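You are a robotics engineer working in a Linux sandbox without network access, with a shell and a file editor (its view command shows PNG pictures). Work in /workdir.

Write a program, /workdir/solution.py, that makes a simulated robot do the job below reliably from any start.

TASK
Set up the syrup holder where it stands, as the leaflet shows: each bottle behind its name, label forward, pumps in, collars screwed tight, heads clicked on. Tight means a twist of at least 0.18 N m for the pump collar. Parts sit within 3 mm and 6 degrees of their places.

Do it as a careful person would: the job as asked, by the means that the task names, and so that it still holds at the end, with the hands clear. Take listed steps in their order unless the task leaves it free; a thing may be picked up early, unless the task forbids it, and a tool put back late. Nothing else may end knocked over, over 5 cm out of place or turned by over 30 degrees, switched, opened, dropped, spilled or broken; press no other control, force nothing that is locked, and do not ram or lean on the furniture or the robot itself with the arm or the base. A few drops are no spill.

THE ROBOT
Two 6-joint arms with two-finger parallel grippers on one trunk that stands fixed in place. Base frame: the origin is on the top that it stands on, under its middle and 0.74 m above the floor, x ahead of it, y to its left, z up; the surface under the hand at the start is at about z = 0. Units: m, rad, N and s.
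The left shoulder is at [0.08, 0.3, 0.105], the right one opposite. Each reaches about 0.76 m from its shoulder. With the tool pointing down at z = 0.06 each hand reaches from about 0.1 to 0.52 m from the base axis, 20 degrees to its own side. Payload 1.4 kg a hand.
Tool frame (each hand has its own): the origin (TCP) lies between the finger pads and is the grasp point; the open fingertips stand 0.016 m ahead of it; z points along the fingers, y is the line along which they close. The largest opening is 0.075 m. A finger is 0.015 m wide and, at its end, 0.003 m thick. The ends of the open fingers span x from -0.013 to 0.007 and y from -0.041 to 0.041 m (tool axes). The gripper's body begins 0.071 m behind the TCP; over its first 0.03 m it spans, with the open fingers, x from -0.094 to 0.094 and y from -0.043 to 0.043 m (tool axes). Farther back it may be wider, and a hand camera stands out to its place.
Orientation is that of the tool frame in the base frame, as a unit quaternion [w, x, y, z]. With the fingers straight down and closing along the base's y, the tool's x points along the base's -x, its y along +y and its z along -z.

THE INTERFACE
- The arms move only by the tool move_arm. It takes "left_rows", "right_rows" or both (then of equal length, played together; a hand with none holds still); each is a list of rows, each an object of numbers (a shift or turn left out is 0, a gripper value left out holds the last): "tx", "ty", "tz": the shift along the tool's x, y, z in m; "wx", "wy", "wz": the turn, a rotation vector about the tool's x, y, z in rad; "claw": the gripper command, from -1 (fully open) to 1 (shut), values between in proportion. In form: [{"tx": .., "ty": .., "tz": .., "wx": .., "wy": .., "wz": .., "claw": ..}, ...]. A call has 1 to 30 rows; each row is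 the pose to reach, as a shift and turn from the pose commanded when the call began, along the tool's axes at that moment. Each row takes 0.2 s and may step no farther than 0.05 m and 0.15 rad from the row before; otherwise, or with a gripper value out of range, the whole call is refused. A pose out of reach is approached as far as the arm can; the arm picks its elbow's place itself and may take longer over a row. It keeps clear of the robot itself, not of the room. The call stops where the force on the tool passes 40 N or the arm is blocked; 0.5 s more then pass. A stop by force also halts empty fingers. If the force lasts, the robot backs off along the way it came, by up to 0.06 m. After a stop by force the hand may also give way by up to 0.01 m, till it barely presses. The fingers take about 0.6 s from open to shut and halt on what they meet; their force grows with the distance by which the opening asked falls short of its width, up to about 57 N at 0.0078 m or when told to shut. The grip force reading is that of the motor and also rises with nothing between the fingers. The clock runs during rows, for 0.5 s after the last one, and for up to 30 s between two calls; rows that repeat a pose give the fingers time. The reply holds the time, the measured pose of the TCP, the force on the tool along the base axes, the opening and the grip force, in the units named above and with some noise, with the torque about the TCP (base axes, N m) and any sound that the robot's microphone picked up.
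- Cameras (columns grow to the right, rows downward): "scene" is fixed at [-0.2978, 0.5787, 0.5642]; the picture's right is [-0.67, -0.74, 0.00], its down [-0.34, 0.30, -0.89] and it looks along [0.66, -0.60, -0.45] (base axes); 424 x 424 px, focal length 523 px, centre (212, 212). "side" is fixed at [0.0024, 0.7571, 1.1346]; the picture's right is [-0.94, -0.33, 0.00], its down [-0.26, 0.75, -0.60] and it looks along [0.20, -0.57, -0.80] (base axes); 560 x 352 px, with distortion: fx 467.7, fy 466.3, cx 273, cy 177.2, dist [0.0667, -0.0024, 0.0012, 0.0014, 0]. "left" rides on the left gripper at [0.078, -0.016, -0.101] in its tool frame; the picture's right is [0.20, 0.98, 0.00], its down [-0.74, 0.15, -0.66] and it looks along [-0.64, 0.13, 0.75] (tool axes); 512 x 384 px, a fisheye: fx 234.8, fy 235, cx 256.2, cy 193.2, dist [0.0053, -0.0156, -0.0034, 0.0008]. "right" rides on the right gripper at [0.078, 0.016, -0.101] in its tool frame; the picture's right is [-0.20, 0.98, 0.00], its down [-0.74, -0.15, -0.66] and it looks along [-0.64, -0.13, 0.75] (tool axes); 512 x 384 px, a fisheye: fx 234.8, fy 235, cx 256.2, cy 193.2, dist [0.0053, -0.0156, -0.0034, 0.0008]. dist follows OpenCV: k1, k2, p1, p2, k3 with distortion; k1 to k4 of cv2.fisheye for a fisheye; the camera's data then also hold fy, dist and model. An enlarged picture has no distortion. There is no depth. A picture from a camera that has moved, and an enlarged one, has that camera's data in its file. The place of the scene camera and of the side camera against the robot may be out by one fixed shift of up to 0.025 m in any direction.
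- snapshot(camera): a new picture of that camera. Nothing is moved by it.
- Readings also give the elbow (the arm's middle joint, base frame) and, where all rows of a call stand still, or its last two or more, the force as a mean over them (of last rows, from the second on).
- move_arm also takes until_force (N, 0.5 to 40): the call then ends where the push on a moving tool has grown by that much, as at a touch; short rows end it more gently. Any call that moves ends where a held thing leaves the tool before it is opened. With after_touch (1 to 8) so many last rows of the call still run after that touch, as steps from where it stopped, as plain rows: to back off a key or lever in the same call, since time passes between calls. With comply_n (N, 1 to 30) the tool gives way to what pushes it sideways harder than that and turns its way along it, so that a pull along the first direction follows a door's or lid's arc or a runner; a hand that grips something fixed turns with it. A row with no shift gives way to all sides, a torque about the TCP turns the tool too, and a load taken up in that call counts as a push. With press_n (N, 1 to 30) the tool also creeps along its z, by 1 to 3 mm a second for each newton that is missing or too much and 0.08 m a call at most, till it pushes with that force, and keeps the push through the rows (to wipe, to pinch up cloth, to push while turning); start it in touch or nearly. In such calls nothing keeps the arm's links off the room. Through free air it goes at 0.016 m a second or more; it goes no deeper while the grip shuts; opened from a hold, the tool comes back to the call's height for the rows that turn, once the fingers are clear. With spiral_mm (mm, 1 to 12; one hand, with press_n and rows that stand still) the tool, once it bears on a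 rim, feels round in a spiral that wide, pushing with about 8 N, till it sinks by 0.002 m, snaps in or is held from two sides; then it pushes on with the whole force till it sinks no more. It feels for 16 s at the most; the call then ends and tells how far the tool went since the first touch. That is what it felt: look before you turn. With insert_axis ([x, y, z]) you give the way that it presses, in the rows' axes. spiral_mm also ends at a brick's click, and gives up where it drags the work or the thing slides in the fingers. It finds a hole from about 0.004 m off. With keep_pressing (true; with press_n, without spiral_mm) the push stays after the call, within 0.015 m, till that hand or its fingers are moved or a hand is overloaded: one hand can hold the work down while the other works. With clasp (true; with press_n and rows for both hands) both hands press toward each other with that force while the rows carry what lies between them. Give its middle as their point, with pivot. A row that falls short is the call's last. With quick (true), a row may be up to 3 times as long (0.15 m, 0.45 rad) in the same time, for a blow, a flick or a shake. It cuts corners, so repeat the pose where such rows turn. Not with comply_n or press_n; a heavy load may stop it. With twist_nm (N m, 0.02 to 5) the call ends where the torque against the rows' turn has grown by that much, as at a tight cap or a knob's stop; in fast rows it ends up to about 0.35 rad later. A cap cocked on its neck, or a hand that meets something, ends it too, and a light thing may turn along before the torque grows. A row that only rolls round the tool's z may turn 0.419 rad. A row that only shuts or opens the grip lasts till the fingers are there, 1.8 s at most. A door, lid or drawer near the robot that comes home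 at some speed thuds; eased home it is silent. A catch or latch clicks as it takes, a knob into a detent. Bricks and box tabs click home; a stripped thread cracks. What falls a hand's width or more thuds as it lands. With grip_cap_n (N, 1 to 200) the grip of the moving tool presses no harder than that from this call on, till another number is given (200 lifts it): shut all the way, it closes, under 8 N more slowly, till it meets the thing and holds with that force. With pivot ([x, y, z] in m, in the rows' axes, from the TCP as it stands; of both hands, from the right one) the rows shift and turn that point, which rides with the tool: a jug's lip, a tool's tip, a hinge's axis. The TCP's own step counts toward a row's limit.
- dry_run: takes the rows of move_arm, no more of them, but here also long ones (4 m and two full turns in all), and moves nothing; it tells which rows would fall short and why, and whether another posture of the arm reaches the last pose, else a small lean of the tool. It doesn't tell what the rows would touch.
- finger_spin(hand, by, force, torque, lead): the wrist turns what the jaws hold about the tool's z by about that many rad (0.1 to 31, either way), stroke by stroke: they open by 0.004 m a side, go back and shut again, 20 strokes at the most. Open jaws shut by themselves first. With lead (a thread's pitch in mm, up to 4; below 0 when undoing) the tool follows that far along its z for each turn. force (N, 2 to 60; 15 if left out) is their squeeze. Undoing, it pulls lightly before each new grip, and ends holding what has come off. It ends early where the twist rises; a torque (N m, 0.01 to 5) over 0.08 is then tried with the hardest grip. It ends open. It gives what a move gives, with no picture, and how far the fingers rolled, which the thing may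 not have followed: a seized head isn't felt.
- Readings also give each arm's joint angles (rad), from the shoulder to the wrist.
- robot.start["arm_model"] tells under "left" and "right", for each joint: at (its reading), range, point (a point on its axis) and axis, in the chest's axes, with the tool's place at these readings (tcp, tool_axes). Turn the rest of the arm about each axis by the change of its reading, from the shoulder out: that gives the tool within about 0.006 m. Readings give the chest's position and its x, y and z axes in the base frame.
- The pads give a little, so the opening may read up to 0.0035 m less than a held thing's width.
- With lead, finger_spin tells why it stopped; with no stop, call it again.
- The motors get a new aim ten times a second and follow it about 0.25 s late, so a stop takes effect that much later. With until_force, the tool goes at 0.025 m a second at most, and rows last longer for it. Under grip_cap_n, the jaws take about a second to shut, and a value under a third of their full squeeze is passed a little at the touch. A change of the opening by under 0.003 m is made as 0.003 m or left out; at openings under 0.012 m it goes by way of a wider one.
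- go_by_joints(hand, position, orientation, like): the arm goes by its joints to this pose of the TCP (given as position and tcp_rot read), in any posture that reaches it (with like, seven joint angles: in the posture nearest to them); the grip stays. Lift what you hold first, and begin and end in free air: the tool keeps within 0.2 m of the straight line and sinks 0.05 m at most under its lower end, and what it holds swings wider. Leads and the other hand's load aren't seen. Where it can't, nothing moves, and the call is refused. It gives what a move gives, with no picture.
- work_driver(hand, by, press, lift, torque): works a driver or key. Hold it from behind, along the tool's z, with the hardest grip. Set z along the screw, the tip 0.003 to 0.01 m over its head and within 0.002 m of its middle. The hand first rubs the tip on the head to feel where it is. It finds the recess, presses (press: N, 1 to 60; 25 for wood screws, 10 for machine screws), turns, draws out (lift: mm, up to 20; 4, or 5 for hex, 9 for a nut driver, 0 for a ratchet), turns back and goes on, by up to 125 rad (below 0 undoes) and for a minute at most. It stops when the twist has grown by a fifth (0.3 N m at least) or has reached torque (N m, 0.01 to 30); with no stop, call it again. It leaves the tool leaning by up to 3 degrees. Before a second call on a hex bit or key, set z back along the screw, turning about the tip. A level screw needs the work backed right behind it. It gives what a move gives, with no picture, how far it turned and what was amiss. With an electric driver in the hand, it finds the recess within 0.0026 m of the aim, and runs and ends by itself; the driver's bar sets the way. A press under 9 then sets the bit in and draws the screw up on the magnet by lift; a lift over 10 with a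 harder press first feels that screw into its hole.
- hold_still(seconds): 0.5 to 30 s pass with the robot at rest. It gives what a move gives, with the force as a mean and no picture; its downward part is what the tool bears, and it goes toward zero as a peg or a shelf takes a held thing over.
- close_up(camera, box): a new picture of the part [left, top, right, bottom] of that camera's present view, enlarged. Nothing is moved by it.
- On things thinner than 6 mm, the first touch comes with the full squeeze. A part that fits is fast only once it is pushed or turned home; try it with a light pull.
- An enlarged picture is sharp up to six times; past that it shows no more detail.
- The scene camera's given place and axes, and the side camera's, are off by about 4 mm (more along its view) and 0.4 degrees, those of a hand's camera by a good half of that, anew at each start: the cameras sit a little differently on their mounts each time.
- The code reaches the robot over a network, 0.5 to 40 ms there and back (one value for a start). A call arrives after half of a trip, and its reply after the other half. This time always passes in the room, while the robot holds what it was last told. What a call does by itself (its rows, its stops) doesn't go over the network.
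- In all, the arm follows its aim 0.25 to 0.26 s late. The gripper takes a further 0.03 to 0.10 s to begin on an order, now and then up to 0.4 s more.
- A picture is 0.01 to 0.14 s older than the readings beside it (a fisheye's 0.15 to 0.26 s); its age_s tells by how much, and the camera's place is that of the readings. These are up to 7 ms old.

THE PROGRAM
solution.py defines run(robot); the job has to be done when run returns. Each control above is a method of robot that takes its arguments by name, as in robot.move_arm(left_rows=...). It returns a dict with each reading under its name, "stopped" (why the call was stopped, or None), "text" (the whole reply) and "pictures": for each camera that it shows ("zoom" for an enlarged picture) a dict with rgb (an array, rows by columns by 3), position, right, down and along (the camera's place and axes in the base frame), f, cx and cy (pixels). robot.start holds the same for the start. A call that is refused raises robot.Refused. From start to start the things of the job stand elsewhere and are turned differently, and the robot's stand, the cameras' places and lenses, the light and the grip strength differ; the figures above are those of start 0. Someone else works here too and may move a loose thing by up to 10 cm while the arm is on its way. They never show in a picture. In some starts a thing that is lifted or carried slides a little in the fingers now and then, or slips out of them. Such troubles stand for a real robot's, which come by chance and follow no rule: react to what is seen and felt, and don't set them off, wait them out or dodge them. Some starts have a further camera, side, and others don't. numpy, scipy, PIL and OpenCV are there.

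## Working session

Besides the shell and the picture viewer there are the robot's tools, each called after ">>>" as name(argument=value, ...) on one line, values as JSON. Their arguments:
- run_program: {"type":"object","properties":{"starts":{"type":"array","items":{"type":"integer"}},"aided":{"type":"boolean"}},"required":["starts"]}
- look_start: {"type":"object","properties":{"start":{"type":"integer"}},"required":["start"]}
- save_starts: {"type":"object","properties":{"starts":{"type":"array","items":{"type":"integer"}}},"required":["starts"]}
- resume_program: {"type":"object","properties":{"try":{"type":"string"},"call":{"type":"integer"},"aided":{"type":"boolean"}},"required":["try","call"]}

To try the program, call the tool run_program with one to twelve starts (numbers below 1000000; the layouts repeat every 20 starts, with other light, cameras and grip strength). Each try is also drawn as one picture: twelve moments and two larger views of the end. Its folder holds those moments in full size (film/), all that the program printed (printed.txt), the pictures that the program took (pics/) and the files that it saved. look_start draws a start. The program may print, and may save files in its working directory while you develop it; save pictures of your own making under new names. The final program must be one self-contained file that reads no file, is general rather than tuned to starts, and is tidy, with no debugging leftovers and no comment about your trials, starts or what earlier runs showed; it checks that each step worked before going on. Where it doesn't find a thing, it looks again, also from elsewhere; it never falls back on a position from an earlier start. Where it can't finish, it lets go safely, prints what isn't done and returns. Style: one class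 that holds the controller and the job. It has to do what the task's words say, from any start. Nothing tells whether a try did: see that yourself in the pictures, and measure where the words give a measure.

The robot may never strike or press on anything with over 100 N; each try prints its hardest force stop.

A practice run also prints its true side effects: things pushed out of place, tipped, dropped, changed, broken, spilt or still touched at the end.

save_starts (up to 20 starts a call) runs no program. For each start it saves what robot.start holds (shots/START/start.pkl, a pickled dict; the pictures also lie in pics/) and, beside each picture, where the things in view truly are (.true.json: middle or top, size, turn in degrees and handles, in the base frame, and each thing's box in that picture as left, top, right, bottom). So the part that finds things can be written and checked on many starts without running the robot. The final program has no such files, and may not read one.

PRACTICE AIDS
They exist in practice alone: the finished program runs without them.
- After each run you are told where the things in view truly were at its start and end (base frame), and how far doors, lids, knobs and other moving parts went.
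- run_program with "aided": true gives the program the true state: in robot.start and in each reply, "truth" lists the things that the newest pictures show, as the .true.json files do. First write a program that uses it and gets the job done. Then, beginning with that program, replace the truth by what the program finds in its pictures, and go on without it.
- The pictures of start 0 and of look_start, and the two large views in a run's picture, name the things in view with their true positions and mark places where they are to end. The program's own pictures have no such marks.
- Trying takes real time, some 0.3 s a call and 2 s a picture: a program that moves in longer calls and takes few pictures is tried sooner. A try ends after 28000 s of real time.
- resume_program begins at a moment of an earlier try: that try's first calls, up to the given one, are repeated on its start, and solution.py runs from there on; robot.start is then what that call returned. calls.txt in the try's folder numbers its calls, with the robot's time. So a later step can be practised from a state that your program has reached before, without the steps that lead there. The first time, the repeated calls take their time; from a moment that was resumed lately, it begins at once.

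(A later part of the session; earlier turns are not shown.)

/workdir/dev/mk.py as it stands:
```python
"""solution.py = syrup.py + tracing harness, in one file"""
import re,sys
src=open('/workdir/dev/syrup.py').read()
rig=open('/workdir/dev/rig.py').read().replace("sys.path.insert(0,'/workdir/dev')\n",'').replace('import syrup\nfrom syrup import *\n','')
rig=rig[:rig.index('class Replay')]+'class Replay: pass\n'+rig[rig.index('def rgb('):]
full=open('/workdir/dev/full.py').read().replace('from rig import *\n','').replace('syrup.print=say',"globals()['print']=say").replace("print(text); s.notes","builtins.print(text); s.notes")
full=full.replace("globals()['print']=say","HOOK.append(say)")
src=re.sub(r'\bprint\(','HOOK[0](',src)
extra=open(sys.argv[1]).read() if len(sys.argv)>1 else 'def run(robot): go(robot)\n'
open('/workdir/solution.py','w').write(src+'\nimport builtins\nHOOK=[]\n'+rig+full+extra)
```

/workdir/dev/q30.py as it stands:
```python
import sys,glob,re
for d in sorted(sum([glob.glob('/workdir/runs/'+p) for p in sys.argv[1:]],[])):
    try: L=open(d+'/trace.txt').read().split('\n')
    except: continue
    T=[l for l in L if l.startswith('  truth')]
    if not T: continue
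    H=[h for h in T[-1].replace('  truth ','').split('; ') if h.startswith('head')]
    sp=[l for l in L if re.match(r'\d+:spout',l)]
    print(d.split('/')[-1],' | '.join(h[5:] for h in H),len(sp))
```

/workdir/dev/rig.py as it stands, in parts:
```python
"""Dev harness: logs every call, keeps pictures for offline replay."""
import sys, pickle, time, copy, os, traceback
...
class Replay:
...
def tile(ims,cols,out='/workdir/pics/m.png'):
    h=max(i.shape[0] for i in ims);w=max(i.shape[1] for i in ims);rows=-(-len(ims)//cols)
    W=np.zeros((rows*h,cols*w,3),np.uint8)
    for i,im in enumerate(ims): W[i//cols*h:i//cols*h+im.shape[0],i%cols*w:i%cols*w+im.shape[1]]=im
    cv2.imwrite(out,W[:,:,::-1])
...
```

```bash
cd /workdir/dev; cat dry.py dry3.py; cat /tmp/d1.txt | tail -2
```

```text
"""Kinematic dry run of the job's planning on a layout: perfect arms, perfect sight."""
from rig import *
import json,glob
class Dry(SyrupStation):
    def __init__(s,n):
        st=pickle.load(open('/workdir/shots/%d/start.pkl'%n,'rb')); super().__init__(Record(start=st,n=0,Refused=KeyError)); s.out=[]
        T=[]
        for f in glob.glob('/workdir/shots/%d/pics/*.true.json'%n):
            j=json.load(open(f)); j=j if isinstance(j,list) else next(v for v in j.values() if isinstance(v,list))
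            for x in true_things(j):
                if not any(x[0]==y[0] and np.allclose(x[1],y[1],atol=2e-3) for y in T): T.append(x)
        g=lambda k:[p for m,p in T if m==k]
        s.board.pose=g('board')[0]; B=inverse(s.board.pose); s.holder.pose=B@g('holder')[0]
        for b in s.bottles: b.pose=B@g(b.name)[0]; b.faces[0]=1
        for c,p in zip(s.collars,g('collar')): c.pose=B@p
        for c,p in zip(s.heads,g('head')): c.pose=B@p
        s.missing=(3-len(g('collar')),3-len(g('head')))
        for t in s.things: t.lost=False
        s.names=np.eye(3); s.troubles=0; s.update(); s.least=1; s.reply={'stopped':None}; s.moves=0
    def move(s,arm,poses,claw=None,speed=.15,**k):
        poses=np.array(poses); sl=s.reaches(arm,poses).min(); s.moves+=1
        if sl<0.02: s.out.append('SLACK%.2f'%sl)
        arm.joints=joints_for(arm.foot,poses[-1]); arm.read=poses[-1]
        if claw is not None: arm.width=claw
        s.update(); return True
    def grip(s,arm,width,**k):
        arm.width=width or 2*GRIPS[s.target.kind].radius-1*MM; s.update()
    def look(s,arm,target=None,radius=0):
        for t in s.things: t.seen,t.match=99,.9
        return Record(good=True)
    def take(s,plan):
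        thing=plan.thing; s.target=thing; t=plan.goal@plan.grasp
        s.out.append('%s:%s%d/%d'%(thing.name[:3],plan.arm.hand[0],np.degrees(np.arctan2(t[1,2],t[0,2])),round(np.degrees(np.arccos(-t[2,2]))))); super().take(plan)
    def survey(s): pass
    def click(s,arm,place,seat): s.move(arm,[s.holding_at(arm,raised(seat(),-.012))]); return True
    def sweep(s,c):
        k=super().sweep(c); s.target=c; s.out.append('T%s%d'%(k.arm.hand[0],10*len(k.grasps)-10)); return k
    def screw(s,arm,collar,angle,sink,speed):
        super().screw(arm,collar,angle,sink,speed); return speed>.1 or angle<5*DEG
    def attempt(s,step,*place): step(*place); return True
    def press(s,arm,f): pass
if __name__=='__main__':
    for n in eval(sys.argv[1]):
        s=Dry(n); t=time.time()
        try: s.work()
        except RuntimeError as x: s.out.append('FAIL '+str(x)); dump(s,'/tmp/f%d.pkl'%n)
        print(n,s.missing if any(s.missing) else '','%.0fs'%(time.time()-t),*s.out,flush=True)
"""Dry runs of the heads alone, with arm errors and grasp noise."""
from dry2 import *
class Heads(Made):
    def __init__(s,seed,boards,layout=None):
        if layout is None: super().__init__(seed,boards)
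        else: Dry.__init__(s,layout); s.tag='L%d'%layout; s.reply={'stopped':None,'left_grip_force':0,'right_grip_force':0}
        r=s.dice=np.random.default_rng(seed+999); s.random=np.random.default_rng(seed)
        if layout is None:
            for t in s.heads:
                if r.random()<.5:
                    for k in range(30):
                        mid=np.array((-.0155,0,0))
                        p=t.pose@frame(mid); p=nudged(p,(*r.uniform(-.01,.01,2),0,0,0,r.uniform(-3.14,3.14)))@frame(-mid)
                        if gaps(carried(s.board.world,carried(p,t.shape.skin))[None],s.obstacles(t,s.board))[0]>.008: t.pose=p; s.update(); break
        for arm in s.arms.values(): arm.error=ARM_DOUBT*r.standard_normal(len(ARM_DOUBT))*(np.arange(len(ARM_DOUBT))<36)
        for p,b,u,c in zip(s.places,s.bottles,s.pumps,s.collars):
            p.bottle,p.pump,p.collar,p.done=b,u,c,4
            s.attach(b,s.holder,frame((0,p.y,POCKET_FLOOR)),(0,)*6); s.attach(u,b,frame(BOTTLE_TOP*Z),(0,)*6); s.attach(c,b,frame(COLLAR_SEAT*Z),(0,)*6)
        for arm in s.arms.values(): arm.joints=s.readings_for(arm,s.near(arm,VIEWPOINTS[0])); s.update()
    def begin(s): s.troubles=0
    def move(s,arm,poses,claw=None,speed=.15,**k):
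        s.moves+=1
        if claw is not None: arm.width=claw
        return SyrupStation.move(s,arm,poses,claw,speed,**k)
    def send(s,arm,joints,claw=None,**k):
        arm.joints=joints[-1]; s.update(); return True
    def hold(s,arm,thing,doubt):
        super().hold(arm,thing,doubt); thing.pose=nudged(thing.pose,s.dice.standard_normal(6)*(1.5*MM,0,1.5*MM,1*DEG,2*DEG,1*DEG)); s.update()
    def fetch(s,things,seat):
        s.out.append('|'); return super().fetch(things,seat)
if __name__=='__main__':
    for n in eval(sys.argv[1]):
        a=eval(sys.argv[2]); a=a[n%len(a)]
        s=Heads(n,[a],a if isinstance(a,int) else None); s.seed=n; t=time.time()
        try: s.work()
        except Exception as x: s.out.append('CRASH %r'%x); traceback.print_exc()
        print(n,s.tag,'%.0fs'%(time.time()-t),*s.out,flush=True)
7 L7 34s | hea:r20/40 | hea:r20/40 | hea:r0/47
8 L8 38s | hea:r49/33 hea:r29/40 | hea:r29/26 | hea:r0/40
```

```bash
cd /workdir/dev; sleep 20; tail -2 /tmp/d1.txt; cp syrup.py vers/syrup_043.py; python mk.py
```

```text
8 L8 38s | hea:r49/33 hea:r29/40 | hea:r29/26 | hea:r0/40
9 L9 49s | hea:r59/33 hea:r37/30 | hea:r100/33 hea:l-19/33 hea:l-30/33 | hea:r98/36 hea:l-39/26 hea:l-57/30
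```

>>> run_program(starts=[269,274,262,265,260,276,278,270], aided=true)

```text
start 269: the program ran to its end; ended at 1558 s after 1197 calls; force stops 0; side effects: none; picture: runs/043_start269/film.png
truly, at the start (base frame, m): vanilla syrup bottle middle [0.37, 0.152, 0.073], turned -90.0 degrees; syrup pump middle [0.375, -0.012, 0.094], turned -90.0 degrees; caramel syrup bottle middle [0.37, 0.064, 0.073], turned -90.0 degrees; syrup pump middle [0.375, -0.077, 0.094], turned -90.0 degrees; mint syrup bottle middle [0.381, 0.245, 0.073], turned 115.0 degrees; syrup pump middle [0.375, -0.142, 0.094], turned -90.0 degrees; pump collar middle [0.173, 0.235, 0.017], turned 90.0 degrees; pump head middle [0.162, -0.109, 0.019], turned 175.0 degrees; pump collar middle [0.241, 0.235, 0.017], turned 90.0 degrees; pump head middle [0.232, -0.136, 0.019], turned 0.0 degrees; pump collar middle [0.303, 0.235, 0.017], turned 90.0 degrees; pump head middle [0.315, -0.118, 0.019], turned 178.0 degrees; syrup leaflet middle [0.519, -0.426, 0.133], turned -91.0 degrees; syrup holder middle [0.215, 0.05, 0.025], turned -90.0 degrees; small drying board middle [0.285, 0.05, 0.067], turned -90.0 degrees; teal t-shirt middle [0.256, -0.687, 0.037], its own corners (two of the hem, then the upper outer ends) [[0.24, -0.705, 0.005], [0.249, -0.654, 0.006], [0.22, -0.599, 0.005], [0.306, -0.732, 0.005]], the middle of its top edge [0.253, -0.659, 0.068], 18% lying open
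truly, at the end (base frame, m): vanilla syrup bottle middle [0.215, 0.125, 0.081], turned -93.0 degrees; syrup pump middle [0.216, 0.05, 0.106], turned -64.0 degrees; caramel syrup bottle middle [0.215, 0.05, 0.081], turned -87.0 degrees; syrup pump middle [0.216, -0.024, 0.106], turned -63.0 degrees; mint syrup bottle middle [0.216, -0.025, 0.081], turned -90.0 degrees; syrup pump middle [0.215, 0.125, 0.106], turned -83.0 degrees; pump collar middle [0.215, 0.125, 0.143], turned -82.0 degrees; pump head middle [0.201, 0.05, 0.186], turned -89.0 degrees; pump collar middle [0.216, -0.025, 0.143], turned 121.0 degrees; pump head middle [0.199, 0.125, 0.186], turned -91.0 degrees; pump collar middle [0.215, 0.05, 0.143], turned 95.0 degrees; pump head middle [0.159, -0.082, 0.019], turned -158.0 degrees; syrup leaflet middle [0.519, -0.426, 0.133], turned -91.0 degrees; syrup holder middle [0.215, 0.05, 0.025], turned -90.0 degrees; small drying board middle [0.285, 0.05, 0.067], turned -90.0 degrees; teal t-shirt middle [0.256, -0.687, 0.037], its own corners (two of the hem, then the upper outer ends) [[0.24, -0.705, 0.005], [0.249, -0.654, 0.006], [0.22, -0.599, 0.005], [0.306, -0.732, 0.005]], the middle of its top edge [0.253, -0.659, 0.068], 18% lying open
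end calls 1197 min 38 603:spout -40.7 649:spout 108.3 663:spout 43.4 776:spout 55.3 781:something has been moved. 805:spout 63.8 809:something has been moved. 833:spout 64.7 837:something has been moved. 861:spout 64.3 865:something has been moved. 889:spout 64.3

start 274: the program ran to its end; ended at 973 s after 702 calls; force stops 0; side effects: none; picture: runs/043_start274/film.png
truly, at the start (base frame, m): vanilla syrup bottle middle [0.42, 0.102, 0.073], turned -90.0 degrees; syrup pump middle [0.425, -0.062, 0.094], turned -90.0 degrees; caramel syrup bottle middle [0.402, -0.004, 0.073], turned 168.0 degrees; syrup pump middle [0.425, -0.127, 0.094], turned -90.0 degrees; mint syrup bottle middle [0.42, 0.19, 0.073], turned -90.0 degrees; syrup pump middle [0.425, -0.192, 0.094], turned -90.0 degrees; pump collar middle [0.205, 0.171, 0.017], turned -24.0 degrees; pump head middle [0.217, -0.171, 0.019], turned 87.0 degrees; pump collar middle [0.291, 0.185, 0.017], turned 90.0 degrees; pump head middle [0.282, -0.186, 0.019], turned 0.0 degrees; pump collar middle [0.353, 0.185, 0.017], turned 90.0 degrees; pump head middle [0.344, -0.186, 0.019], turned 0.0 degrees; syrup leaflet middle [0.561, -0.495, 0.133], turned -94.0 degrees; small drying board middle [0.335, 0.0, 0.067], turned -90.0 degrees; syrup holder middle [0.265, 0.0, 0.025], turned -90.0 degrees; yellow bar cloth middle [0.321, 0.699, 0.023], its own corners [[0.331, 0.802, 0.012], [0.331, 0.694, 0.005], [0.335, 0.575, 0.038], [0.234, 0.734, 0.005]], 33% lying open
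truly, at the end (base frame, m): vanilla syrup bottle middle [0.265, 0.075, 0.081], turned -87.0 degrees; syrup pump middle [0.265, -0.075, 0.106], turned -85.0 degrees; caramel syrup bottle middle [0.265, 0.0, 0.081], turned -92.0 degrees; syrup pump middle [0.266, 0.001, 0.106], turned -51.0 degrees; mint syrup bottle middle [0.265, -0.075, 0.081], turned -92.0 degrees; syrup pump middle [0.265, 0.075, 0.106], turned -97.0 degrees; pump collar middle [0.265, -0.075, 0.143], turned -102.0 degrees; pump head middle [0.25, 0.074, 0.186], turned -89.0 degrees; pump collar middle [0.265, 0.0, 0.143], turned 108.0 degrees; pump head middle [0.25, 0.001, 0.186], turned -91.0 degrees; pump collar middle [0.265, 0.075, 0.143], turned 81.0 degrees; pump head middle [0.25, -0.075, 0.186], turned -90.0 degrees; syrup leaflet middle [0.561, -0.495, 0.133], turned -94.0 degrees; small drying board middle [0.335, 0.0, 0.067], turned -90.0 degrees; syrup holder middle [0.265, 0.0, 0.025], turned -90.0 degrees; yellow bar cloth middle [0.321, 0.699, 0.023], its own corners [[0.331, 0.802, 0.012], [0.331, 0.694, 0.005], [0.335, 0.575, 0.038], [0.234, 0.734, 0.005]], 33% lying open
end calls 702 min 25 561:spout 67.5 662:spout 3.8

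start 262: the program ran to its end; ended at 995 s after 717 calls; force stops 0; side effects: none; picture: runs/043_start262/film.png
truly, at the start (base frame, m): vanilla syrup bottle middle [0.42, 0.102, 0.073], turned -90.0 degrees; syrup pump middle [0.425, -0.062, 0.094], turned -90.0 degrees; caramel syrup bottle middle [0.42, 0.014, 0.073], turned -90.0 degrees; syrup pump middle [0.425, -0.127, 0.094], turned -90.0 degrees; mint syrup bottle middle [0.42, 0.19, 0.073], turned -90.0 degrees; syrup pump middle [0.425, -0.192, 0.094], turned -90.0 degrees; pump collar middle [0.223, 0.185, 0.017], turned 90.0 degrees; pump head middle [0.202, -0.175, 0.019], turned 0.0 degrees; pump collar middle [0.291, 0.185, 0.017], turned 90.0 degrees; pump head middle [0.273, -0.16, 0.019], turned 115.0 degrees; pump collar middle [0.353, 0.185, 0.017], turned 90.0 degrees; pump head middle [0.344, -0.186, 0.019], turned 0.0 degrees; syrup leaflet middle [0.601, -0.436, 0.133], turned -91.0 degrees; small drying board middle [0.335, 0.0, 0.067], turned -90.0 degrees; syrup holder middle [0.265, 0.0, 0.025], turned -90.0 degrees; yellow bar cloth middle [0.321, 0.699, 0.023], its own corners [[0.331, 0.802, 0.012], [0.331, 0.694, 0.005], [0.335, 0.575, 0.038], [0.234, 0.734, 0.005]], 33% lying open
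truly, at the end (base frame, m): vanilla syrup bottle middle [0.265, 0.075, 0.081], turned -92.0 degrees; syrup pump middle [0.266, -0.075, 0.106], turned -70.0 degrees; caramel syrup bottle middle [0.265, 0.0, 0.081], turned -87.0 degrees; syrup pump middle [0.265, 0.0, 0.106], turned -48.0 degrees; mint syrup bottle middle [0.265, -0.075, 0.081], turned -93.0 degrees; syrup pump middle [0.266, 0.075, 0.106], turned -40.0 degrees; pump collar middle [0.265, -0.075, 0.143], turned 8.0 degrees; pump head middle [0.251, 0.075, 0.186], turned -91.0 degrees; pump collar middle [0.265, 0.0, 0.143], turned 94.0 degrees; pump head middle [0.249, -0.001, 0.186], turned -89.0 degrees; pump collar middle [0.265, 0.075, 0.143], turned 76.0 degrees; pump head middle [0.25, -0.075, 0.186], turned -91.0 degrees; syrup holder middle [0.265, 0.0, 0.025], turned -90.0 degrees; syrup leaflet middle [0.601, -0.436, 0.133], turned -91.0 degrees; small drying board middle [0.335, 0.0, 0.067], turned -90.0 degrees; yellow bar cloth middle [0.321, 0.699, 0.023], its own corners [[0.331, 0.802, 0.012], [0.331, 0.694, 0.005], [0.335, 0.575, 0.038], [0.234, 0.734, 0.005]], 33% lying open
end calls 717 min 25 615:spout 80.8 677:spout 4.6

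start 265: the program ran to its end; ended at 1006 s after 730 calls; force stops 0; side effects: none; picture: runs/043_start265/film.png
truly, at the start (base frame, m): vanilla syrup bottle middle [0.4, 0.106, 0.073], turned -177.0 degrees; syrup pump middle [0.425, -0.062, 0.094], turned -90.0 degrees; caramel syrup bottle middle [0.42, 0.014, 0.073], turned -90.0 degrees; syrup pump middle [0.425, -0.127, 0.094], turned -90.0 degrees; mint syrup bottle middle [0.42, 0.19, 0.073], turned -90.0 degrees; syrup pump middle [0.425, -0.192, 0.094], turned -90.0 degrees; pump collar middle [0.223, 0.185, 0.017], turned 90.0 degrees; pump head middle [0.194, -0.161, 0.019], turned -82.0 degrees; pump collar middle [0.291, 0.185, 0.017], turned 90.0 degrees; pump head middle [0.282, -0.186, 0.019], turned 0.0 degrees; pump collar middle [0.353, 0.185, 0.017], turned 90.0 degrees; pump head middle [0.361, -0.166, 0.019], turned 18.0 degrees; syrup leaflet middle [0.546, -0.459, 0.133], turned -90.0 degrees; small drying board middle [0.335, 0.0, 0.067], turned -90.0 degrees; syrup holder middle [0.265, 0.0, 0.025], turned -90.0 degrees; yellow bar cloth middle [0.321, 0.699, 0.023], its own corners [[0.331, 0.802, 0.012], [0.331, 0.694, 0.005], [0.335, 0.575, 0.038], [0.234, 0.734, 0.005]], 33% lying open
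truly, at the end (base frame, m): vanilla syrup bottle middle [0.266, 0.075, 0.081], turned -92.0 degrees; syrup pump middle [0.266, -0.074, 0.106], turned -71.0 degrees; caramel syrup bottle middle [0.265, 0.0, 0.081], turned -93.0 degrees; syrup pump middle [0.265, 0.0, 0.106], turned -104.0 degrees; mint syrup bottle middle [0.265, -0.075, 0.081], turned -93.0 degrees; syrup pump middle [0.266, 0.074, 0.106], turned -34.0 degrees; pump collar middle [0.265, -0.075, 0.143], turned 139.0 degrees; pump head middle [0.249, 0.0, 0.186], turned -90.0 degrees; pump collar middle [0.265, 0.0, 0.143], turned 40.0 degrees; pump head middle [0.25, 0.074, 0.186], turned -90.0 degrees; pump collar middle [0.266, 0.075, 0.143], turned 74.0 degrees; pump head middle [0.25, -0.075, 0.186], turned -89.0 degrees; syrup leaflet middle [0.546, -0.459, 0.133], turned -90.0 degrees; syrup holder middle [0.265, 0.0, 0.025], turned -90.0 degrees; small drying board middle [0.335, 0.0, 0.067], turned -90.0 degrees; yellow bar cloth middle [0.321, 0.699, 0.023], its own corners [[0.331, 0.802, 0.012], [0.331, 0.694, 0.005], [0.335, 0.575, 0.038], [0.234, 0.734, 0.005]], 33% lying open
end calls 730 min 26 644:spout -61.2 690:spout -49.9

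start 260: the program ran to its end; ended at 1004 s after 710 calls; force stops 0; side effects: none; picture: runs/043_start260/film.png
truly, at the start (base frame, m): vanilla syrup bottle middle [0.417, 0.21, 0.073], turned 83.0 degrees; syrup pump middle [0.425, 0.038, 0.094], turned -90.0 degrees; caramel syrup bottle middle [0.405, 0.098, 0.073], turned 169.0 degrees; syrup pump middle [0.425, -0.027, 0.094], turned -90.0 degrees; mint syrup bottle middle [0.42, 0.29, 0.073], turned -90.0 degrees; syrup pump middle [0.425, -0.092, 0.094], turned -90.0 degrees; pump collar middle [0.223, 0.285, 0.017], turned 90.0 degrees; pump head middle [0.211, -0.079, 0.019], turned -134.0 degrees; pump collar middle [0.291, 0.285, 0.017], turned 90.0 degrees; pump head middle [0.282, -0.086, 0.019], turned 0.0 degrees; pump collar middle [0.353, 0.285, 0.017], turned 90.0 degrees; pump head middle [0.344, -0.086, 0.019], turned 0.0 degrees; syrup leaflet middle [0.586, -0.38, 0.133], turned -94.0 degrees; small drying board middle [0.335, 0.1, 0.067], turned -90.0 degrees; syrup holder middle [0.265, 0.1, 0.025], turned -90.0 degrees; teal t-shirt middle [0.306, -0.637, 0.037], its own corners (two of the hem, then the upper outer ends) [[0.29, -0.655, 0.005], [0.299, -0.604, 0.006], [0.27, -0.549, 0.005], [0.356, -0.682, 0.005]], the middle of its top edge [0.303, -0.609, 0.068], 18% lying open
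truly, at the end (base frame, m): vanilla syrup bottle middle [0.266, 0.174, 0.081], turned -92.0 degrees; syrup pump middle [0.266, 0.174, 0.106], turned -68.0 degrees; caramel syrup bottle middle [0.265, 0.1, 0.081], turned -93.0 degrees; syrup pump middle [0.265, 0.1, 0.106], turned -131.0 degrees; mint syrup bottle middle [0.265, 0.025, 0.081], turned -93.0 degrees; syrup pump middle [0.265, 0.024, 0.106], turned -78.0 degrees; pump collar middle [0.266, 0.174, 0.143], turned 126.0 degrees; pump head middle [0.251, 0.175, 0.186], turned -92.0 degrees; pump collar middle [0.265, 0.025, 0.143], turned 73.0 degrees; pump head middle [0.249, 0.1, 0.186], turned -91.0 degrees; pump collar middle [0.265, 0.1, 0.143], turned 78.0 degrees; pump head middle [0.25, 0.025, 0.187], turned -90.0 degrees; syrup holder middle [0.265, 0.1, 0.025], turned -90.0 degrees; small drying board middle [0.335, 0.1, 0.067], turned -90.0 degrees; syrup leaflet middle [0.586, -0.38, 0.133], turned -94.0 degrees; teal t-shirt middle [0.306, -0.637, 0.037], its own corners (two of the hem, then the upper outer ends) [[0.29, -0.655, 0.005], [0.299, -0.604, 0.006], [0.27, -0.549, 0.005], [0.356, -0.682, 0.005]], the middle of its top edge [0.303, -0.609, 0.068], 18% lying open
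end calls 710 min 26 670:spout -39.5

start 276: the program ran to its end; ended at 901 s after 666 calls; force stops 0; side effects: none; picture: runs/043_start276/film.png
truly, at the start (base frame, m): vanilla syrup bottle middle [0.427, 0.108, 0.073], turned -81.0 degrees; syrup pump middle [0.425, -0.062, 0.094], turned -90.0 degrees; caramel syrup bottle middle [0.42, 0.014, 0.073], turned -90.0 degrees; syrup pump middle [0.425, -0.127, 0.094], turned -90.0 degrees; mint syrup bottle middle [0.436, 0.202, 0.073], turned -96.0 degrees; syrup pump middle [0.425, -0.192, 0.094], turned -90.0 degrees; pump collar middle [0.223, 0.185, 0.017], turned 90.0 degrees; pump head middle [0.22, -0.186, 0.019], turned 0.0 degrees; pump collar middle [0.294, 0.203, 0.017], turned -147.0 degrees; pump head middle [0.282, -0.186, 0.019], turned 0.0 degrees; pump collar middle [0.353, 0.185, 0.017], turned 90.0 degrees; pump head middle [0.344, -0.186, 0.019], turned 0.0 degrees; syrup leaflet middle [0.564, -0.478, 0.133], turned -93.0 degrees; small drying board middle [0.335, 0.0, 0.067], turned -90.0 degrees; syrup holder middle [0.265, 0.0, 0.025], turned -90.0 degrees; yellow bar cloth middle [0.321, 0.699, 0.023], its own corners [[0.331, 0.802, 0.012], [0.331, 0.694, 0.005], [0.335, 0.575, 0.038], [0.234, 0.734, 0.005]], 33% lying open
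truly, at the end (base frame, m): vanilla syrup bottle middle [0.265, 0.075, 0.081], turned -92.0 degrees; syrup pump middle [0.265, -0.075, 0.106], turned -83.0 degrees; caramel syrup bottle middle [0.265, 0.0, 0.081], turned -92.0 degrees; syrup pump middle [0.265, 0.0, 0.106], turned -63.0 degrees; mint syrup bottle middle [0.265, -0.075, 0.081], turned -92.0 degrees; syrup pump middle [0.266, 0.075, 0.106], turned -105.0 degrees; pump collar middle [0.265, -0.075, 0.143], turned 91.0 degrees; pump head middle [0.25, 0.075, 0.186], turned -90.0 degrees; pump collar middle [0.265, 0.0, 0.143], turned -130.0 degrees; pump head middle [0.249, 0.0, 0.186], turned -91.0 degrees; pump collar middle [0.265, 0.075, 0.143], turned 62.0 degrees; pump head middle [0.249, -0.075, 0.186], turned -92.0 degrees; syrup leaflet middle [0.564, -0.478, 0.133], turned -93.0 degrees; small drying board middle [0.335, 0.0, 0.067], turned -90.0 degrees; syrup holder middle [0.265, 0.0, 0.025], turned -90.0 degrees; yellow bar cloth middle [0.321, 0.699, 0.023], its own corners [[0.331, 0.802, 0.012], [0.331, 0.694, 0.005], [0.335, 0.575, 0.038], [0.234, 0.734, 0.005]], 33% lying open
end calls 666 min 24

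start 278: the program ran to its end; ended at 920 s after 655 calls; force stops 0; side effects: none; picture: runs/043_start278/film.png
truly, at the start (base frame, m): vanilla syrup bottle middle [0.42, 0.102, 0.073], turned -90.0 degrees; syrup pump middle [0.425, -0.062, 0.094], turned -90.0 degrees; caramel syrup bottle middle [0.42, 0.014, 0.073], turned -90.0 degrees; syrup pump middle [0.425, -0.127, 0.094], turned -90.0 degrees; mint syrup bottle middle [0.42, 0.19, 0.073], turned -90.0 degrees; syrup pump middle [0.425, -0.192, 0.094], turned -90.0 degrees; pump collar middle [0.223, 0.185, 0.017], turned 90.0 degrees; pump head middle [0.22, -0.186, 0.019], turned 0.0 degrees; pump collar middle [0.291, 0.185, 0.017], turned 90.0 degrees; pump head middle [0.282, -0.186, 0.019], turned 0.0 degrees; pump collar middle [0.353, 0.185, 0.017], turned 90.0 degrees; pump head middle [0.344, -0.186, 0.019], turned 0.0 degrees; syrup leaflet middle [0.589, -0.482, 0.133], turned -91.0 degrees; small drying board middle [0.335, 0.0, 0.067], turned -90.0 degrees; syrup holder middle [0.265, 0.0, 0.025], turned -90.0 degrees; yellow bar cloth middle [0.321, 0.699, 0.023], its own corners [[0.331, 0.802, 0.012], [0.331, 0.694, 0.005], [0.335, 0.575, 0.038], [0.234, 0.734, 0.005]], 33% lying open
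truly, at the end (base frame, m): vanilla syrup bottle middle [0.265, 0.075, 0.081], turned -93.0 degrees; syrup pump middle [0.265, -0.075, 0.106], turned -74.0 degrees; caramel syrup bottle middle [0.265, 0.001, 0.081], turned -92.0 degrees; syrup pump middle [0.265, 0.075, 0.106], turned -87.0 degrees; mint syrup bottle middle [0.265, -0.075, 0.081], turned -92.0 degrees; syrup pump middle [0.265, 0.001, 0.106], turned -102.0 degrees; pump collar middle [0.265, -0.075, 0.143], turned 129.0 degrees; pump head middle [0.25, 0.075, 0.186], turned -91.0 degrees; pump collar middle [0.265, 0.001, 0.143], turned 98.0 degrees; pump head middle [0.249, 0.002, 0.186], turned -92.0 degrees; pump collar middle [0.265, 0.075, 0.143], turned 65.0 degrees; pump head middle [0.249, -0.074, 0.186], turned -92.0 degrees; syrup leaflet middle [0.589, -0.482, 0.133], turned -91.0 degrees; small drying board middle [0.335, 0.0, 0.067], turned -90.0 degrees; syrup holder middle [0.265, 0.0, 0.025], turned -90.0 degrees; yellow bar cloth middle [0.321, 0.699, 0.023], its own corners [[0.331, 0.802, 0.012], [0.331, 0.694, 0.005], [0.335, 0.575, 0.038], [0.234, 0.734, 0.005]], 33% lying open
end calls 655 min 23 555:spout -29.8

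start 270: the program ran to its end; ended at 912 s after 644 calls; force stops 0; side effects: none; picture: runs/043_start270/film.png
truly, at the start (base frame, m): vanilla syrup bottle middle [0.434, 0.135, 0.073], turned 165.0 degrees; syrup pump middle [0.425, -0.012, 0.094], turned -90.0 degrees; caramel syrup bottle middle [0.42, 0.064, 0.073], turned -90.0 degrees; syrup pump middle [0.425, -0.077, 0.094], turned -90.0 degrees; mint syrup bottle middle [0.42, 0.24, 0.073], turned -90.0 degrees; syrup pump middle [0.425, -0.142, 0.094], turned -90.0 degrees; pump collar middle [0.223, 0.235, 0.017], turned 90.0 degrees; pump head middle [0.226, -0.117, 0.019], turned -154.0 degrees; pump collar middle [0.291, 0.235, 0.017], turned 90.0 degrees; pump head middle [0.282, -0.136, 0.019], turned 0.0 degrees; pump collar middle [0.353, 0.235, 0.017], turned 90.0 degrees; pump head middle [0.344, -0.136, 0.019], turned 0.0 degrees; syrup leaflet middle [0.563, -0.441, 0.133], turned -90.0 degrees; small drying board middle [0.335, 0.05, 0.067], turned -90.0 degrees; syrup holder middle [0.265, 0.05, 0.025], turned -90.0 degrees; teal t-shirt middle [0.306, -0.687, 0.037], its own corners (two of the hem, then the upper outer ends) [[0.29, -0.705, 0.005], [0.299, -0.654, 0.006], [0.27, -0.599, 0.005], [0.356, -0.732, 0.005]], the middle of its top edge [0.303, -0.659, 0.068], 18% lying open
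truly, at the end (base frame, m): vanilla syrup bottle middle [0.265, 0.125, 0.081], turned -93.0 degrees; syrup pump middle [0.265, 0.125, 0.106], turned -66.0 degrees; caramel syrup bottle middle [0.266, 0.05, 0.081], turned -92.0 degrees; syrup pump middle [0.265, -0.024, 0.106], turned -76.0 degrees; mint syrup bottle middle [0.265, -0.025, 0.081], turned -93.0 degrees; syrup pump middle [0.266, 0.049, 0.106], turned -102.0 degrees; pump collar middle [0.265, -0.025, 0.143], turned 109.0 degrees; pump head middle [0.251, 0.05, 0.186], turned -92.0 degrees; pump collar middle [0.266, 0.05, 0.143], turned 110.0 degrees; pump head middle [0.25, 0.125, 0.186], turned -91.0 degrees; pump collar middle [0.265, 0.125, 0.143], turned 87.0 degrees; pump head middle [0.25, -0.024, 0.186], turned -91.0 degrees; syrup leaflet middle [0.563, -0.441, 0.133], turned -90.0 degrees; syrup holder middle [0.265, 0.05, 0.025], turned -90.0 degrees; small drying board middle [0.335, 0.05, 0.067], turned -90.0 degrees; teal t-shirt middle [0.306, -0.687, 0.037], its own corners (two of the hem, then the upper outer ends) [[0.29, -0.705, 0.005], [0.299, -0.654, 0.006], [0.27, -0.599, 0.005], [0.356, -0.732, 0.005]], the middle of its top edge [0.303, -0.659, 0.068], 18% lying open
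end calls 644 min 24 604:spout -30.3
```

```bash
cd /workdir/dev; T=../runs/043_start269/trace.txt; n=$(grep -n "#### put_head y=-75" $T | cut -d: -f1); sed -n "$n,+150p" $T | grep -v "  err" | sed 's/vani.*pump 21. 12. 106 y-[0-9]* t[0-9]*; //' | cut -c1-250
```

```text
#### put_head y=-75 call 676 t=969
dumped s676.pkl at call 676
  take head (307.7 -130.9 9.3 | -0.2 1.4 -90.7) right 61/41 102/42 to (205.9 -25.2 187.5 | 0.0 0.0 -50.1)
  move 677 r by [ 162.4  -21.7 -116.8] 19° off [1.3 1.6 4. ] [ 0.2 -0.4 -0.3] F [0. 0. 1.] w 43.6
  move 678 l by [178.7 -17.   -5.4] 77° off [2.2 0.5 1.1] [-0.2 -0.2  0.5] F [-10.   1.  -7.] w 74.8
  look 679 r W ok hea 56:0.89
  look 680 r Z ok hea 57:0.82
  move 681 r by [  8.1  12.9 -21.9] 1° off [-0.7 -1.8 -1.5] [0.1 0.1 0. ] F [-0. -1.  1.] w 43.6
  look 682 r Z ok hea 56:0.82
  move 683 r by [ 6.4 10.6 -9.3] 0° off [-2.1 -3.6  1.6] [-0.2  0.3 -0.4] F [-6. -6.  7.] w 43.6
  look 684 r Z ok hea 56:0.64
  move 685 r by [ 2.3  3.7 -1.7] 1° off [-0.2 -1.4  1.9] [-0.3  0.1 -0.6] F [-7. -7. 10.] w 43.6
  look 686 r Z ok hea 56:0.71
  move 688 r by [ 0.  0. 18.] 0° off [-1.1 -0.5 -6.1] [-0.7  1.3  0.2] F [ 1. -1. -2.] w 26.8
  look 689 r Z BAD hea 29:0.48 held(313.5 -124.2 19.2 | 0.6 8.8 -88.7)
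  move 690 r by [-97.1  94.5 183.7] 41° off [ 0.9 -1.3  0.9] [ 0.4 -0.4 -0.1] F [ 0. -0.  0.] w 26.8
  look 691 l W ok hea 59:0.78 held(208.7 -30.4 208.2 | 1.9 -0.9 -38.9)
  look 692 r W ok van 36:0.44 hea 17:0.29 held(208.1 -30.4 206.9 | 2.0 -1.6 -32.9)
  look 693 r Z ok van 29:0.34 hea 27:0.56 held(207.7 -30.0 206.4 | 1.7 -1.0 -32.9)
  move 694 r by [ -7.6   7.2 -13.8] 18° off [-2.   2.4 -0.1] [ 0.1 -0.2  0.3] F [1. 0. 1.] w 26.8
  look 695 r Z ok hea 22:0.54 held(203.2 -17.4 190.3 | -0.2 -0.8 -49.1)
  look 696 l Z ok hea 52:0.19 held(203.3 -21.6 191.0 | 0.2 0.4 -50.7)
  off [-3.5 -0.2  3.4]
  move 697 r by [ 2.3 -2.7  1.6] 0° off [-0.1  0.2 -0.7] [-0.1  0.2  0.1] F [2. 1. 4.] w 26.8
  look 698 r Z ok hea 26:0.50 held(206.1 -24.2 191.6 | 0.4 0.4 -50.5)
  look 699 l Z ok hea 50:0.22 held(206.2 -24.8 191.8 | 0.4 0.5 -50.3)
  off [0.8 0.1 4. ]
  move 701 r by [ 0.2 -0.8 -8.1] 1° off [ 0.3 -1.4  1.6] [ 0.5  0.1 -0.2] F [-2.  0.  0.] w 26.8
  press 702 6 [-1. -2.  6.]
  look 703 r Z ok hea 35:0.38 held(205.8 -26.1 185.4 | 0.6 -0.8 -50.1)
  look 704 l Z ok hea 49:0.27 held(205.5 -26.0 185.6 | 0.6 -0.9 -50.2)
  off [ 1.4 -0.5 -2.2]
  press 705 19 [-2. -3. 17.]
  look 706 r Z ok hea 27:0.59 held(206.1 -18.3 185.5 | -4.4 -5.8 -52.9)
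  look 707 l Z ok hea 53:0.47 held(206.0 -23.5 186.5 | -5.4 -6.5 -54.2)
  off [ 1.   0.1 -1.5]
  press 708 0 [-0.  1.  0.]
  move 709 r by [-1.4  0.8  4.6] 11° off [-0.5 -1.2 -5.9] [-1.4  0.6  0.2] F [-1.  0. -2.] w 26.8
  look 710 r Z ok van 20:0.30 held(202.2 -28.4 183.4 | 1.3 1.9 -49.7)
  look 711 l Z ok hea 53:0.74 held(201.8 -29.6 184.0 | 1.9 1.1 -42.8)
  off [ 2.  -1.1 -4.4]
  move 712 r by [-2.4  1.8  9.3] 6° off [-2.1 -3.8 -7.7] [-2.   0.8 -0.2] F [ 2.  1. -0.] w 26.8
  look 713 r Z ok  held(199.1 -31.6 185.1 | 0.9 1.9 -47.2)
  look 714 l Z ok hea 52:0.67 held(199.2 -32.4 185.2 | 1.0 2.5 -47.3)
  off [ 3.  -2.9 -3.3]
  move 715 r by [-0.5  3.1  7.8] 3° off [-1.6  4.4  8.2] [ 2.  -0.5  0.2] F [1. 1. 2.] w 26.8
  look 716 r Z ok car 18:0.28 col 16:0.06 hea 25:0.19 held(197.7 -22.4 202.2 | -0.7 -2.0 -48.3)
  look 717 l Z ok min 25:0.20 hea 51:0.57 held(197.6 -22.2 202.3 | -0.5 -2.7 -48.4)
  off [-6.9 -6.1 15.1]
  press 718 0 [ 0.  1. -1.]
  move 719 r by [10.  -3.3 -3.7] 5° off [ 0.4 -0.5  1.3] [0.1 0.1 0.3] F [-2.  0. -1.] w 26.8
  look 720 l W ok min 69:0.30 hea 49:0.71 held(207.2 -24.6 206.3 | 0.4 -0.1 -48.0)
  look 721 r W ok hea 24:0.50 held(206.9 -24.9 206.5 | 0.3 -0.1 -47.8)
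  look 722 r Z ok hea 26:0.62 held(206.1 -24.6 203.2 | 4.7 8.2 -50.9)
  move 723 r by [ -1.1  -2.5 -12.7] 10° off [0.1 1.4 1.4] [-0.1  0.2 -0.2] F [1. 0. 1.] w 26.8
  look 724 r Z ok hea 26:0.54 held(205.9 -22.3 192.5 | 0.6 0.2 -48.9)
  look 725 l Z ok hea 53:0.25 held(205.9 -23.2 192.6 | 1.1 -1.2 -49.0)
  off [-0.6 -6.1  6.2]
  move 726 r by [ 4.6  4.1 -1. ] 2° off [-0.3 -0.2 -2.5] [-0.   0.1 -0.2] F [-0. -1. -2.] w 26.8
  look 727 r Z ok van 15:0.20 col 26:0.04 hea 22:0.56 held(210.7 -20.0 188.9 | -0.1 0.3 -48.6)
  look 728 l Z ok hea 53:0.25 held(210.5 -19.5 188.8 | 0.2 -0.3 -48.4)
  off [-0.4  5.8  1.6]
  move 729 r by [-4.2 -4.   3.5] 0° off [-0.2  0.3  1.8] [ 0.1 -0.1  0.2] F [-2. -2. -7.] w 26.8
  look 730 r Z ok hea 20:0.60 held(202.7 -15.2 191.9 | 5.9 -6.0 -49.0)
  look 731 l Z ok hea 58:0.17 held(203.3 -20.6 192.6 | 5.2 -4.9 -53.0)
  off [-4.3 -0.5  5.3]
  move 732 r by [ 1.8 -0.6  1. ] 8° off [ 0.1  0.2 -1.7] [-0.1  0.1 -0.2] F [-0. -0. -1.] w 26.8
  look 733 r Z ok van 22:0.41 held(206.6 -23.4 190.7 | 0.5 0.9 -48.3)
  look 734 l Z ok hea 59:0.15 held(206.4 -22.9 190.3 | 0.7 0.9 -48.9)
  off [-0.7  0.6  3. ]
  move 735 r by [ 0.8 -2.5 -7.1] 1° off [ 0.2 -0.2  3.1] [ 0.4 -0.2  0.1] F [-2.  1.  0.] w 26.8
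  press 736 6 [-2. -1.  4.]
  look 737 r Z ok hea 15:0.47 hea 22:0.05 held(207.5 -26.6 184.2 | -0.1 0.0 -48.3)
  look 738 l Z ok hea 59:0.19 held(207.5 -26.7 184.2 | -0.1 -0.2 -48.2)
  off [ 3.  -0.7 -3.1]
  press 739 19 [-2. -5. 14.]
  look 740 r Z ok hea 15:0.13 held(207.7 -24.4 184.4 | -0.4 -1.6 -48.4)
  look 741 l Z ok hea 59:0.14 held(207.5 -24.5 184.3 | -0.2 -2.0 -48.1)
  off [ 2.8 -0.6 -3.1]
  press 742 25 [-2. -4. 20.]
  look 743 r Z ok van 25:0.16 col 25:0.32 hea 22:0.50 held(209.7 -12.3 182.8 | -7.1 -1.2 -45.7)
  look 744 l Z ok hea 65:0.02 held(208.6 -6.6 183.3 | -6.6 -3.0 -47.0)
  off [-4.9  7.9 -3.8]
  press 745 31 [-2. -4. 29.]
  look 746 r Z ok van 26:0.12 col 22:0.41 col 15:0.33 hea 24:0.71 held(208.1 2.5 181.4 | -5.4 -6.3 -53.4)
  look 747 l Z ok fin 22:0.09 hea 70:0.06 held(207.8 3.8 181.3 | -4.0 -8.1 -47.6)
  off [-6.6 14.1 -4.9]
  press 748 0 [ 0. -3. -1.]
  move 749 r by [ -6.2 -27.4  14.8] 12° off [ -6.7  -3.3 -13.9] [-2.7  2.2  0.7] F [1. 2. 3.] w 26.8
  look 750 l W ok hea 67:0.21 held(195.3 -29.3 190.8 | 3.4 1.4 -43.2)
  look 751 r W ok van 20:0.15 hea 29:0.45 held(192.9 -33.0 189.9 | 3.9 1.4 -40.9)
  look 752 r Z ok van 21:0.24 car 17:0.18 hea 17:0.71 hea 27:0.33 held(193.2 -32.8 190.8 | 3.1 4.4 -41.3)
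  move 753 r by [7.8 9.4 0.2] 10° off [ 0.3  2.5 -1.5] [-0.1  0.1  0.2] F [2. 1. 2.] w 26.8
  look 754 r Z ok hea 15:0.67 held(205.0 -16.3 190.1 | -0.6 -0.5 -49.3)
  look 755 l Z ok hea 66:0.14 held(205.0 -17.0 190.3 | 0.2 -1.1 -48.1)
  off [-5.5  2.6  2.4]
  move 756 r by [ 1.2 -5.3  3.1] 1° off [ 0.3 -0.5 -1. ] [ 0.  -0.2 -0.3] F [ 0.  0. -4.] w 26.8
  look 757 r Z ok hea 15:0.60 held(205.3 -22.7 192.4 | -0.0 -0.5 -48.9)
  look 758 l Z ok fin 22:0.09 hea 66:0.12 held(205.5 -22.9 192.2 | -0.2 0.3 -49.4)
  off [-0.8 -0.9  4.3]
  move 760 r by [ 2.6 -1.4 -8.5] 1° off [-0.2  0.3  1. ] [ 0.3 -0.1  0. ] F [1. 1. 1.] w 26.8
  press 761 6 [-0. -0.  4.]
  look 762 r Z ok hea 20:0.40 held(208.8 -24.3 183.4 | 0.1 -0.5 -49.2)
  look 763 l Z ok hea 66:0.09 held(208.6 -24.2 183.5 | 0.5 -0.6 -49.1)
  off [ 2.1  0.9 -4.3]
  press 764 19 [-0. -2. 15.]
  look 765 r Z ok hea 15:0.60 hea 16:0.12 held(208.7 -20.9 183.8 | 0.4 -2.1 -49.4)
  look 766 l Z ok hea 66:0.15 held(208.4 -21.2 183.9 | 0.8 -2.7 -49.3)
  off [ 1.6  1.3 -3.9]
  press 767 25 [-2. -5. 22.]
  look 768 r Z ok boa 20:0.35 hea 15:0.47 held(208.4 -16.1 181.9 | 1.4 -4.1 -49.3)
  look 769 l Z ok hea 64:0.05 held(208.0 -16.0 183.0 | 1.3 -3.8 -49.5)
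  off [ 1.1  2.8 -4.5]
  press 770 31 [ 0.  0. -2.]
  look 771 r Z ok hea 19:0.53 held(157.0 -89.5 62.3 | 16.4 13.7 -54.4)
  look 772 l Z ok fin 20:0.35 held(157.5 -89.9 63.0 | 16.6 13.8 -54.3)
  off [  18.   -80.8 -125. ]
  press 773 0 [-1.  0. -1.]
  move 775 r by [  5.5 -14.7  36.8] 0° off [-0.2 -4.2 -0.2] [-0.1 -0.3  0.2] F [-0.  0. -2.] w 43.8
  look 776 r Z ok 
  truth coll 215 125 143 y-82 t0; head 201 50 186 y-89 t1; coll 216 -25 143 y121 t0; head 199 125 186 y-91 t1; coll 215 50 143 y95 t0; head 159 -82 19 y-158 t0; hold 215 50 25 y-90 t0; smal 285 50 67 y-90 t0
#### turn_head y=-75 call 776 t=1088
dumped s776.pkl at call 776
776:spout 55.3
  take head (207.0 -22.5 176.3 | 0.1 -0.0 -53.4) left -83/33 -43/33 to (207.0 -22.5 176.3 | 0.1 -0.0 -13.4)
  move 777 r by [ 42.7 -39.   92.1] 27° off [-1.1 -4.1  1.8] [-0.2 -0.3 -0.2] F [ 1.  1. -2.] w 74.8
  move 778 l by [-151.   -45.8    7.1] 25° off [-2.6  0.4  0.2] [-0.5  0.  -0.9] F [ 0.  2. -2.] w 43.6
  move 779 r by [ 21.4 -53.4  17.1] 17° off [ 1.1 -0.3 -1. ] [ 0.  -0.   0.1] F [ 0.  1. -1.] w 74.8
  look 780 l W ok car 18:0.33 hea 37:0.11
  look 781 l Z ok hea 55:0.04
Trouble: something has been moved.
Traceback (most recent call last):
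  File "solution.py", line 1513, in turn_head
    self.turn_spout(place)
    ~~~~~~~~~~~~~~~^^^^^^^
  File "solution.py", line 1742, in turn_spout
    s.notes+=('%d:spout %.1f'%(s.robot.n,s.spout_angle(place)/DEG),); print(s.notes[-1]); super().turn_spout(place)
                                                                                          ~~~~~~~~~~~~~~~~~~^^^^^^^
  File "solution.py", line 1497, in turn_spout
    self.take(plan)
    ~~~~~~~~~^^^^^^
  File "solution.py", line 1738, in take
    super().take(plan)
    ~~~~~~~~~~~~^^^^^^
  File "solution.py", line 1168, in take
    raise RuntimeError("something has been moved")
RuntimeError: something has been moved
  RECOVER call 781
dumped r781.pkl at call 781
  truth coll 215 125 143 y-82 t0; head 201 50 186 y-89 t1; coll 216 -25 143 y121 t0; head 199 125 186 y-91 t1; coll 215 50 143 y95 t0; head 159 -82 19 y-158 t0; hold 215 50 25 y-90 t0; smal 285 50 67 y-90 t0
```

```bash
cd /workdir/dev; python q30.py '043*'; grep -c snap ../runs/043*/trace.txt
```

```text
043_start260 251 175 186 y-92 t0 | 249 100 186 y-91 t1 | 250 25 187 y-90 t2 1
043_start262 251 75 186 y-91 t0 | 249 -1 186 y-89 t1 | 250 -75 186 y-91 t1 2
043_start265 249 0 186 y-90 t1 | 250 74 186 y-90 t0 | 250 -75 186 y-89 t2 2
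043_start269 201 50 186 y-89 t1 | 199 125 186 y-91 t1 | 159 -82 19 y-158 t0 15
043_start270 251 50 186 y-92 t1 | 250 125 186 y-91 t1 | 250 -24 186 y-91 t2 1
043_start274 250 74 186 y-89 t1 | 250 1 186 y-91 t1 | 250 -75 186 y-90 t1 2
043_start276 250 75 186 y-90 t1 | 249 0 186 y-91 t1 | 249 -75 186 y-92 t1 0
043_start278 250 75 186 y-91 t1 | 249 2 186 y-92 t1 | 249 -74 186 y-92 t1 1
../runs/043_start260/trace.txt:3
../runs/043_start262/trace.txt:3
../runs/043_start265/trace.txt:3
../runs/043_start269/trace.txt:2
../runs/043_start270/trace.txt:3
../runs/043_start274/trace.txt:3
../runs/043_start276/trace.txt:3
../runs/043_start278/trace.txt:3
```

```bash
cd /workdir/dev; cat pv.py; python - <<'E'
from rig import *
run='/workdir/runs/043_start269'
r=Replay(run)
ims=[]
for n in (682,686,689,693,696,704,707,711):
    f=r.files[sum(len(l[2]['pictures']) for l in r.log[:n-1])]
    im=cv2.imread(f)[:,:,::-1]; im=np.clip(255*(im/255*1.4)**.75,0,255).astype(np.uint8); im=cv2.resize(im,(400,400)); cv2.putText(im,str(n),(5,20),0,.7,(255,255,0),2); ims.append(im)
tile(ims,4)
for n in (680,682,684,686,689,691,693,696,704,707,711,714):
    t=r.log[n-1][2].get('truth')
    print(n,[(x['centre'],x['yaw'],x['tilt']) for x in t if 'head' in x['name'] and x['centre'][1]<0.02])
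E
```

```text
from rig import *
import glob
# usage: pv.py run n n n ... ; shows pictures of these calls
ims=[]
for spec in sys.argv[2:]:
    run,ns=spec.split(':'); run=glob.glob('/workdir/runs/'+run)[0]; r=Replay(run); cum=np.cumsum([0]+[len(l[2]['pictures']) for l in r.log])
    for n in eval(ns+','):
        im=cv2.imread(r.files[cum[n-1]])[:,:,::-1]; k=360/max(im.shape[:2]); im=cv2.resize(im,None,fx=k,fy=k,interpolation=cv2.INTER_AREA)
        im=np.clip(255*(im/255*1.2)**.8,0,255).astype(np.uint8); cv2.putText(im,'%s:%d'%(run[-3:],n),(3,14),0,.5,(255,0,0),1); ims.append(im)
tile(ims,int(sys.argv[1]))
680 [([0.315, -0.118, 0.019], 178.0, 0)]
682 [([0.315, -0.118, 0.019], 178.0, 0)]
684 [([0.315, -0.118, 0.019], 178.0, 0)]
686 [([0.315, -0.118, 0.019], 178.0, 0)]
689 [([0.318, -0.115, 0.031], 178.0, 4)]
691 [([0.208, -0.021, 0.219], -142.0, 9)]
693 [([0.207, -0.021, 0.219], -142.0, 9)]
696 [([0.206, -0.01, 0.205], -160.0, 9)]
704 [([0.209, -0.015, 0.199], -160.0, 11)]
707 [([0.209, -0.012, 0.2], -160.0, 13)]
711 [([0.205, -0.015, 0.195], -154.0, 5)]
714 [([0.202, -0.017, 0.196], -160.0, 3)]
```

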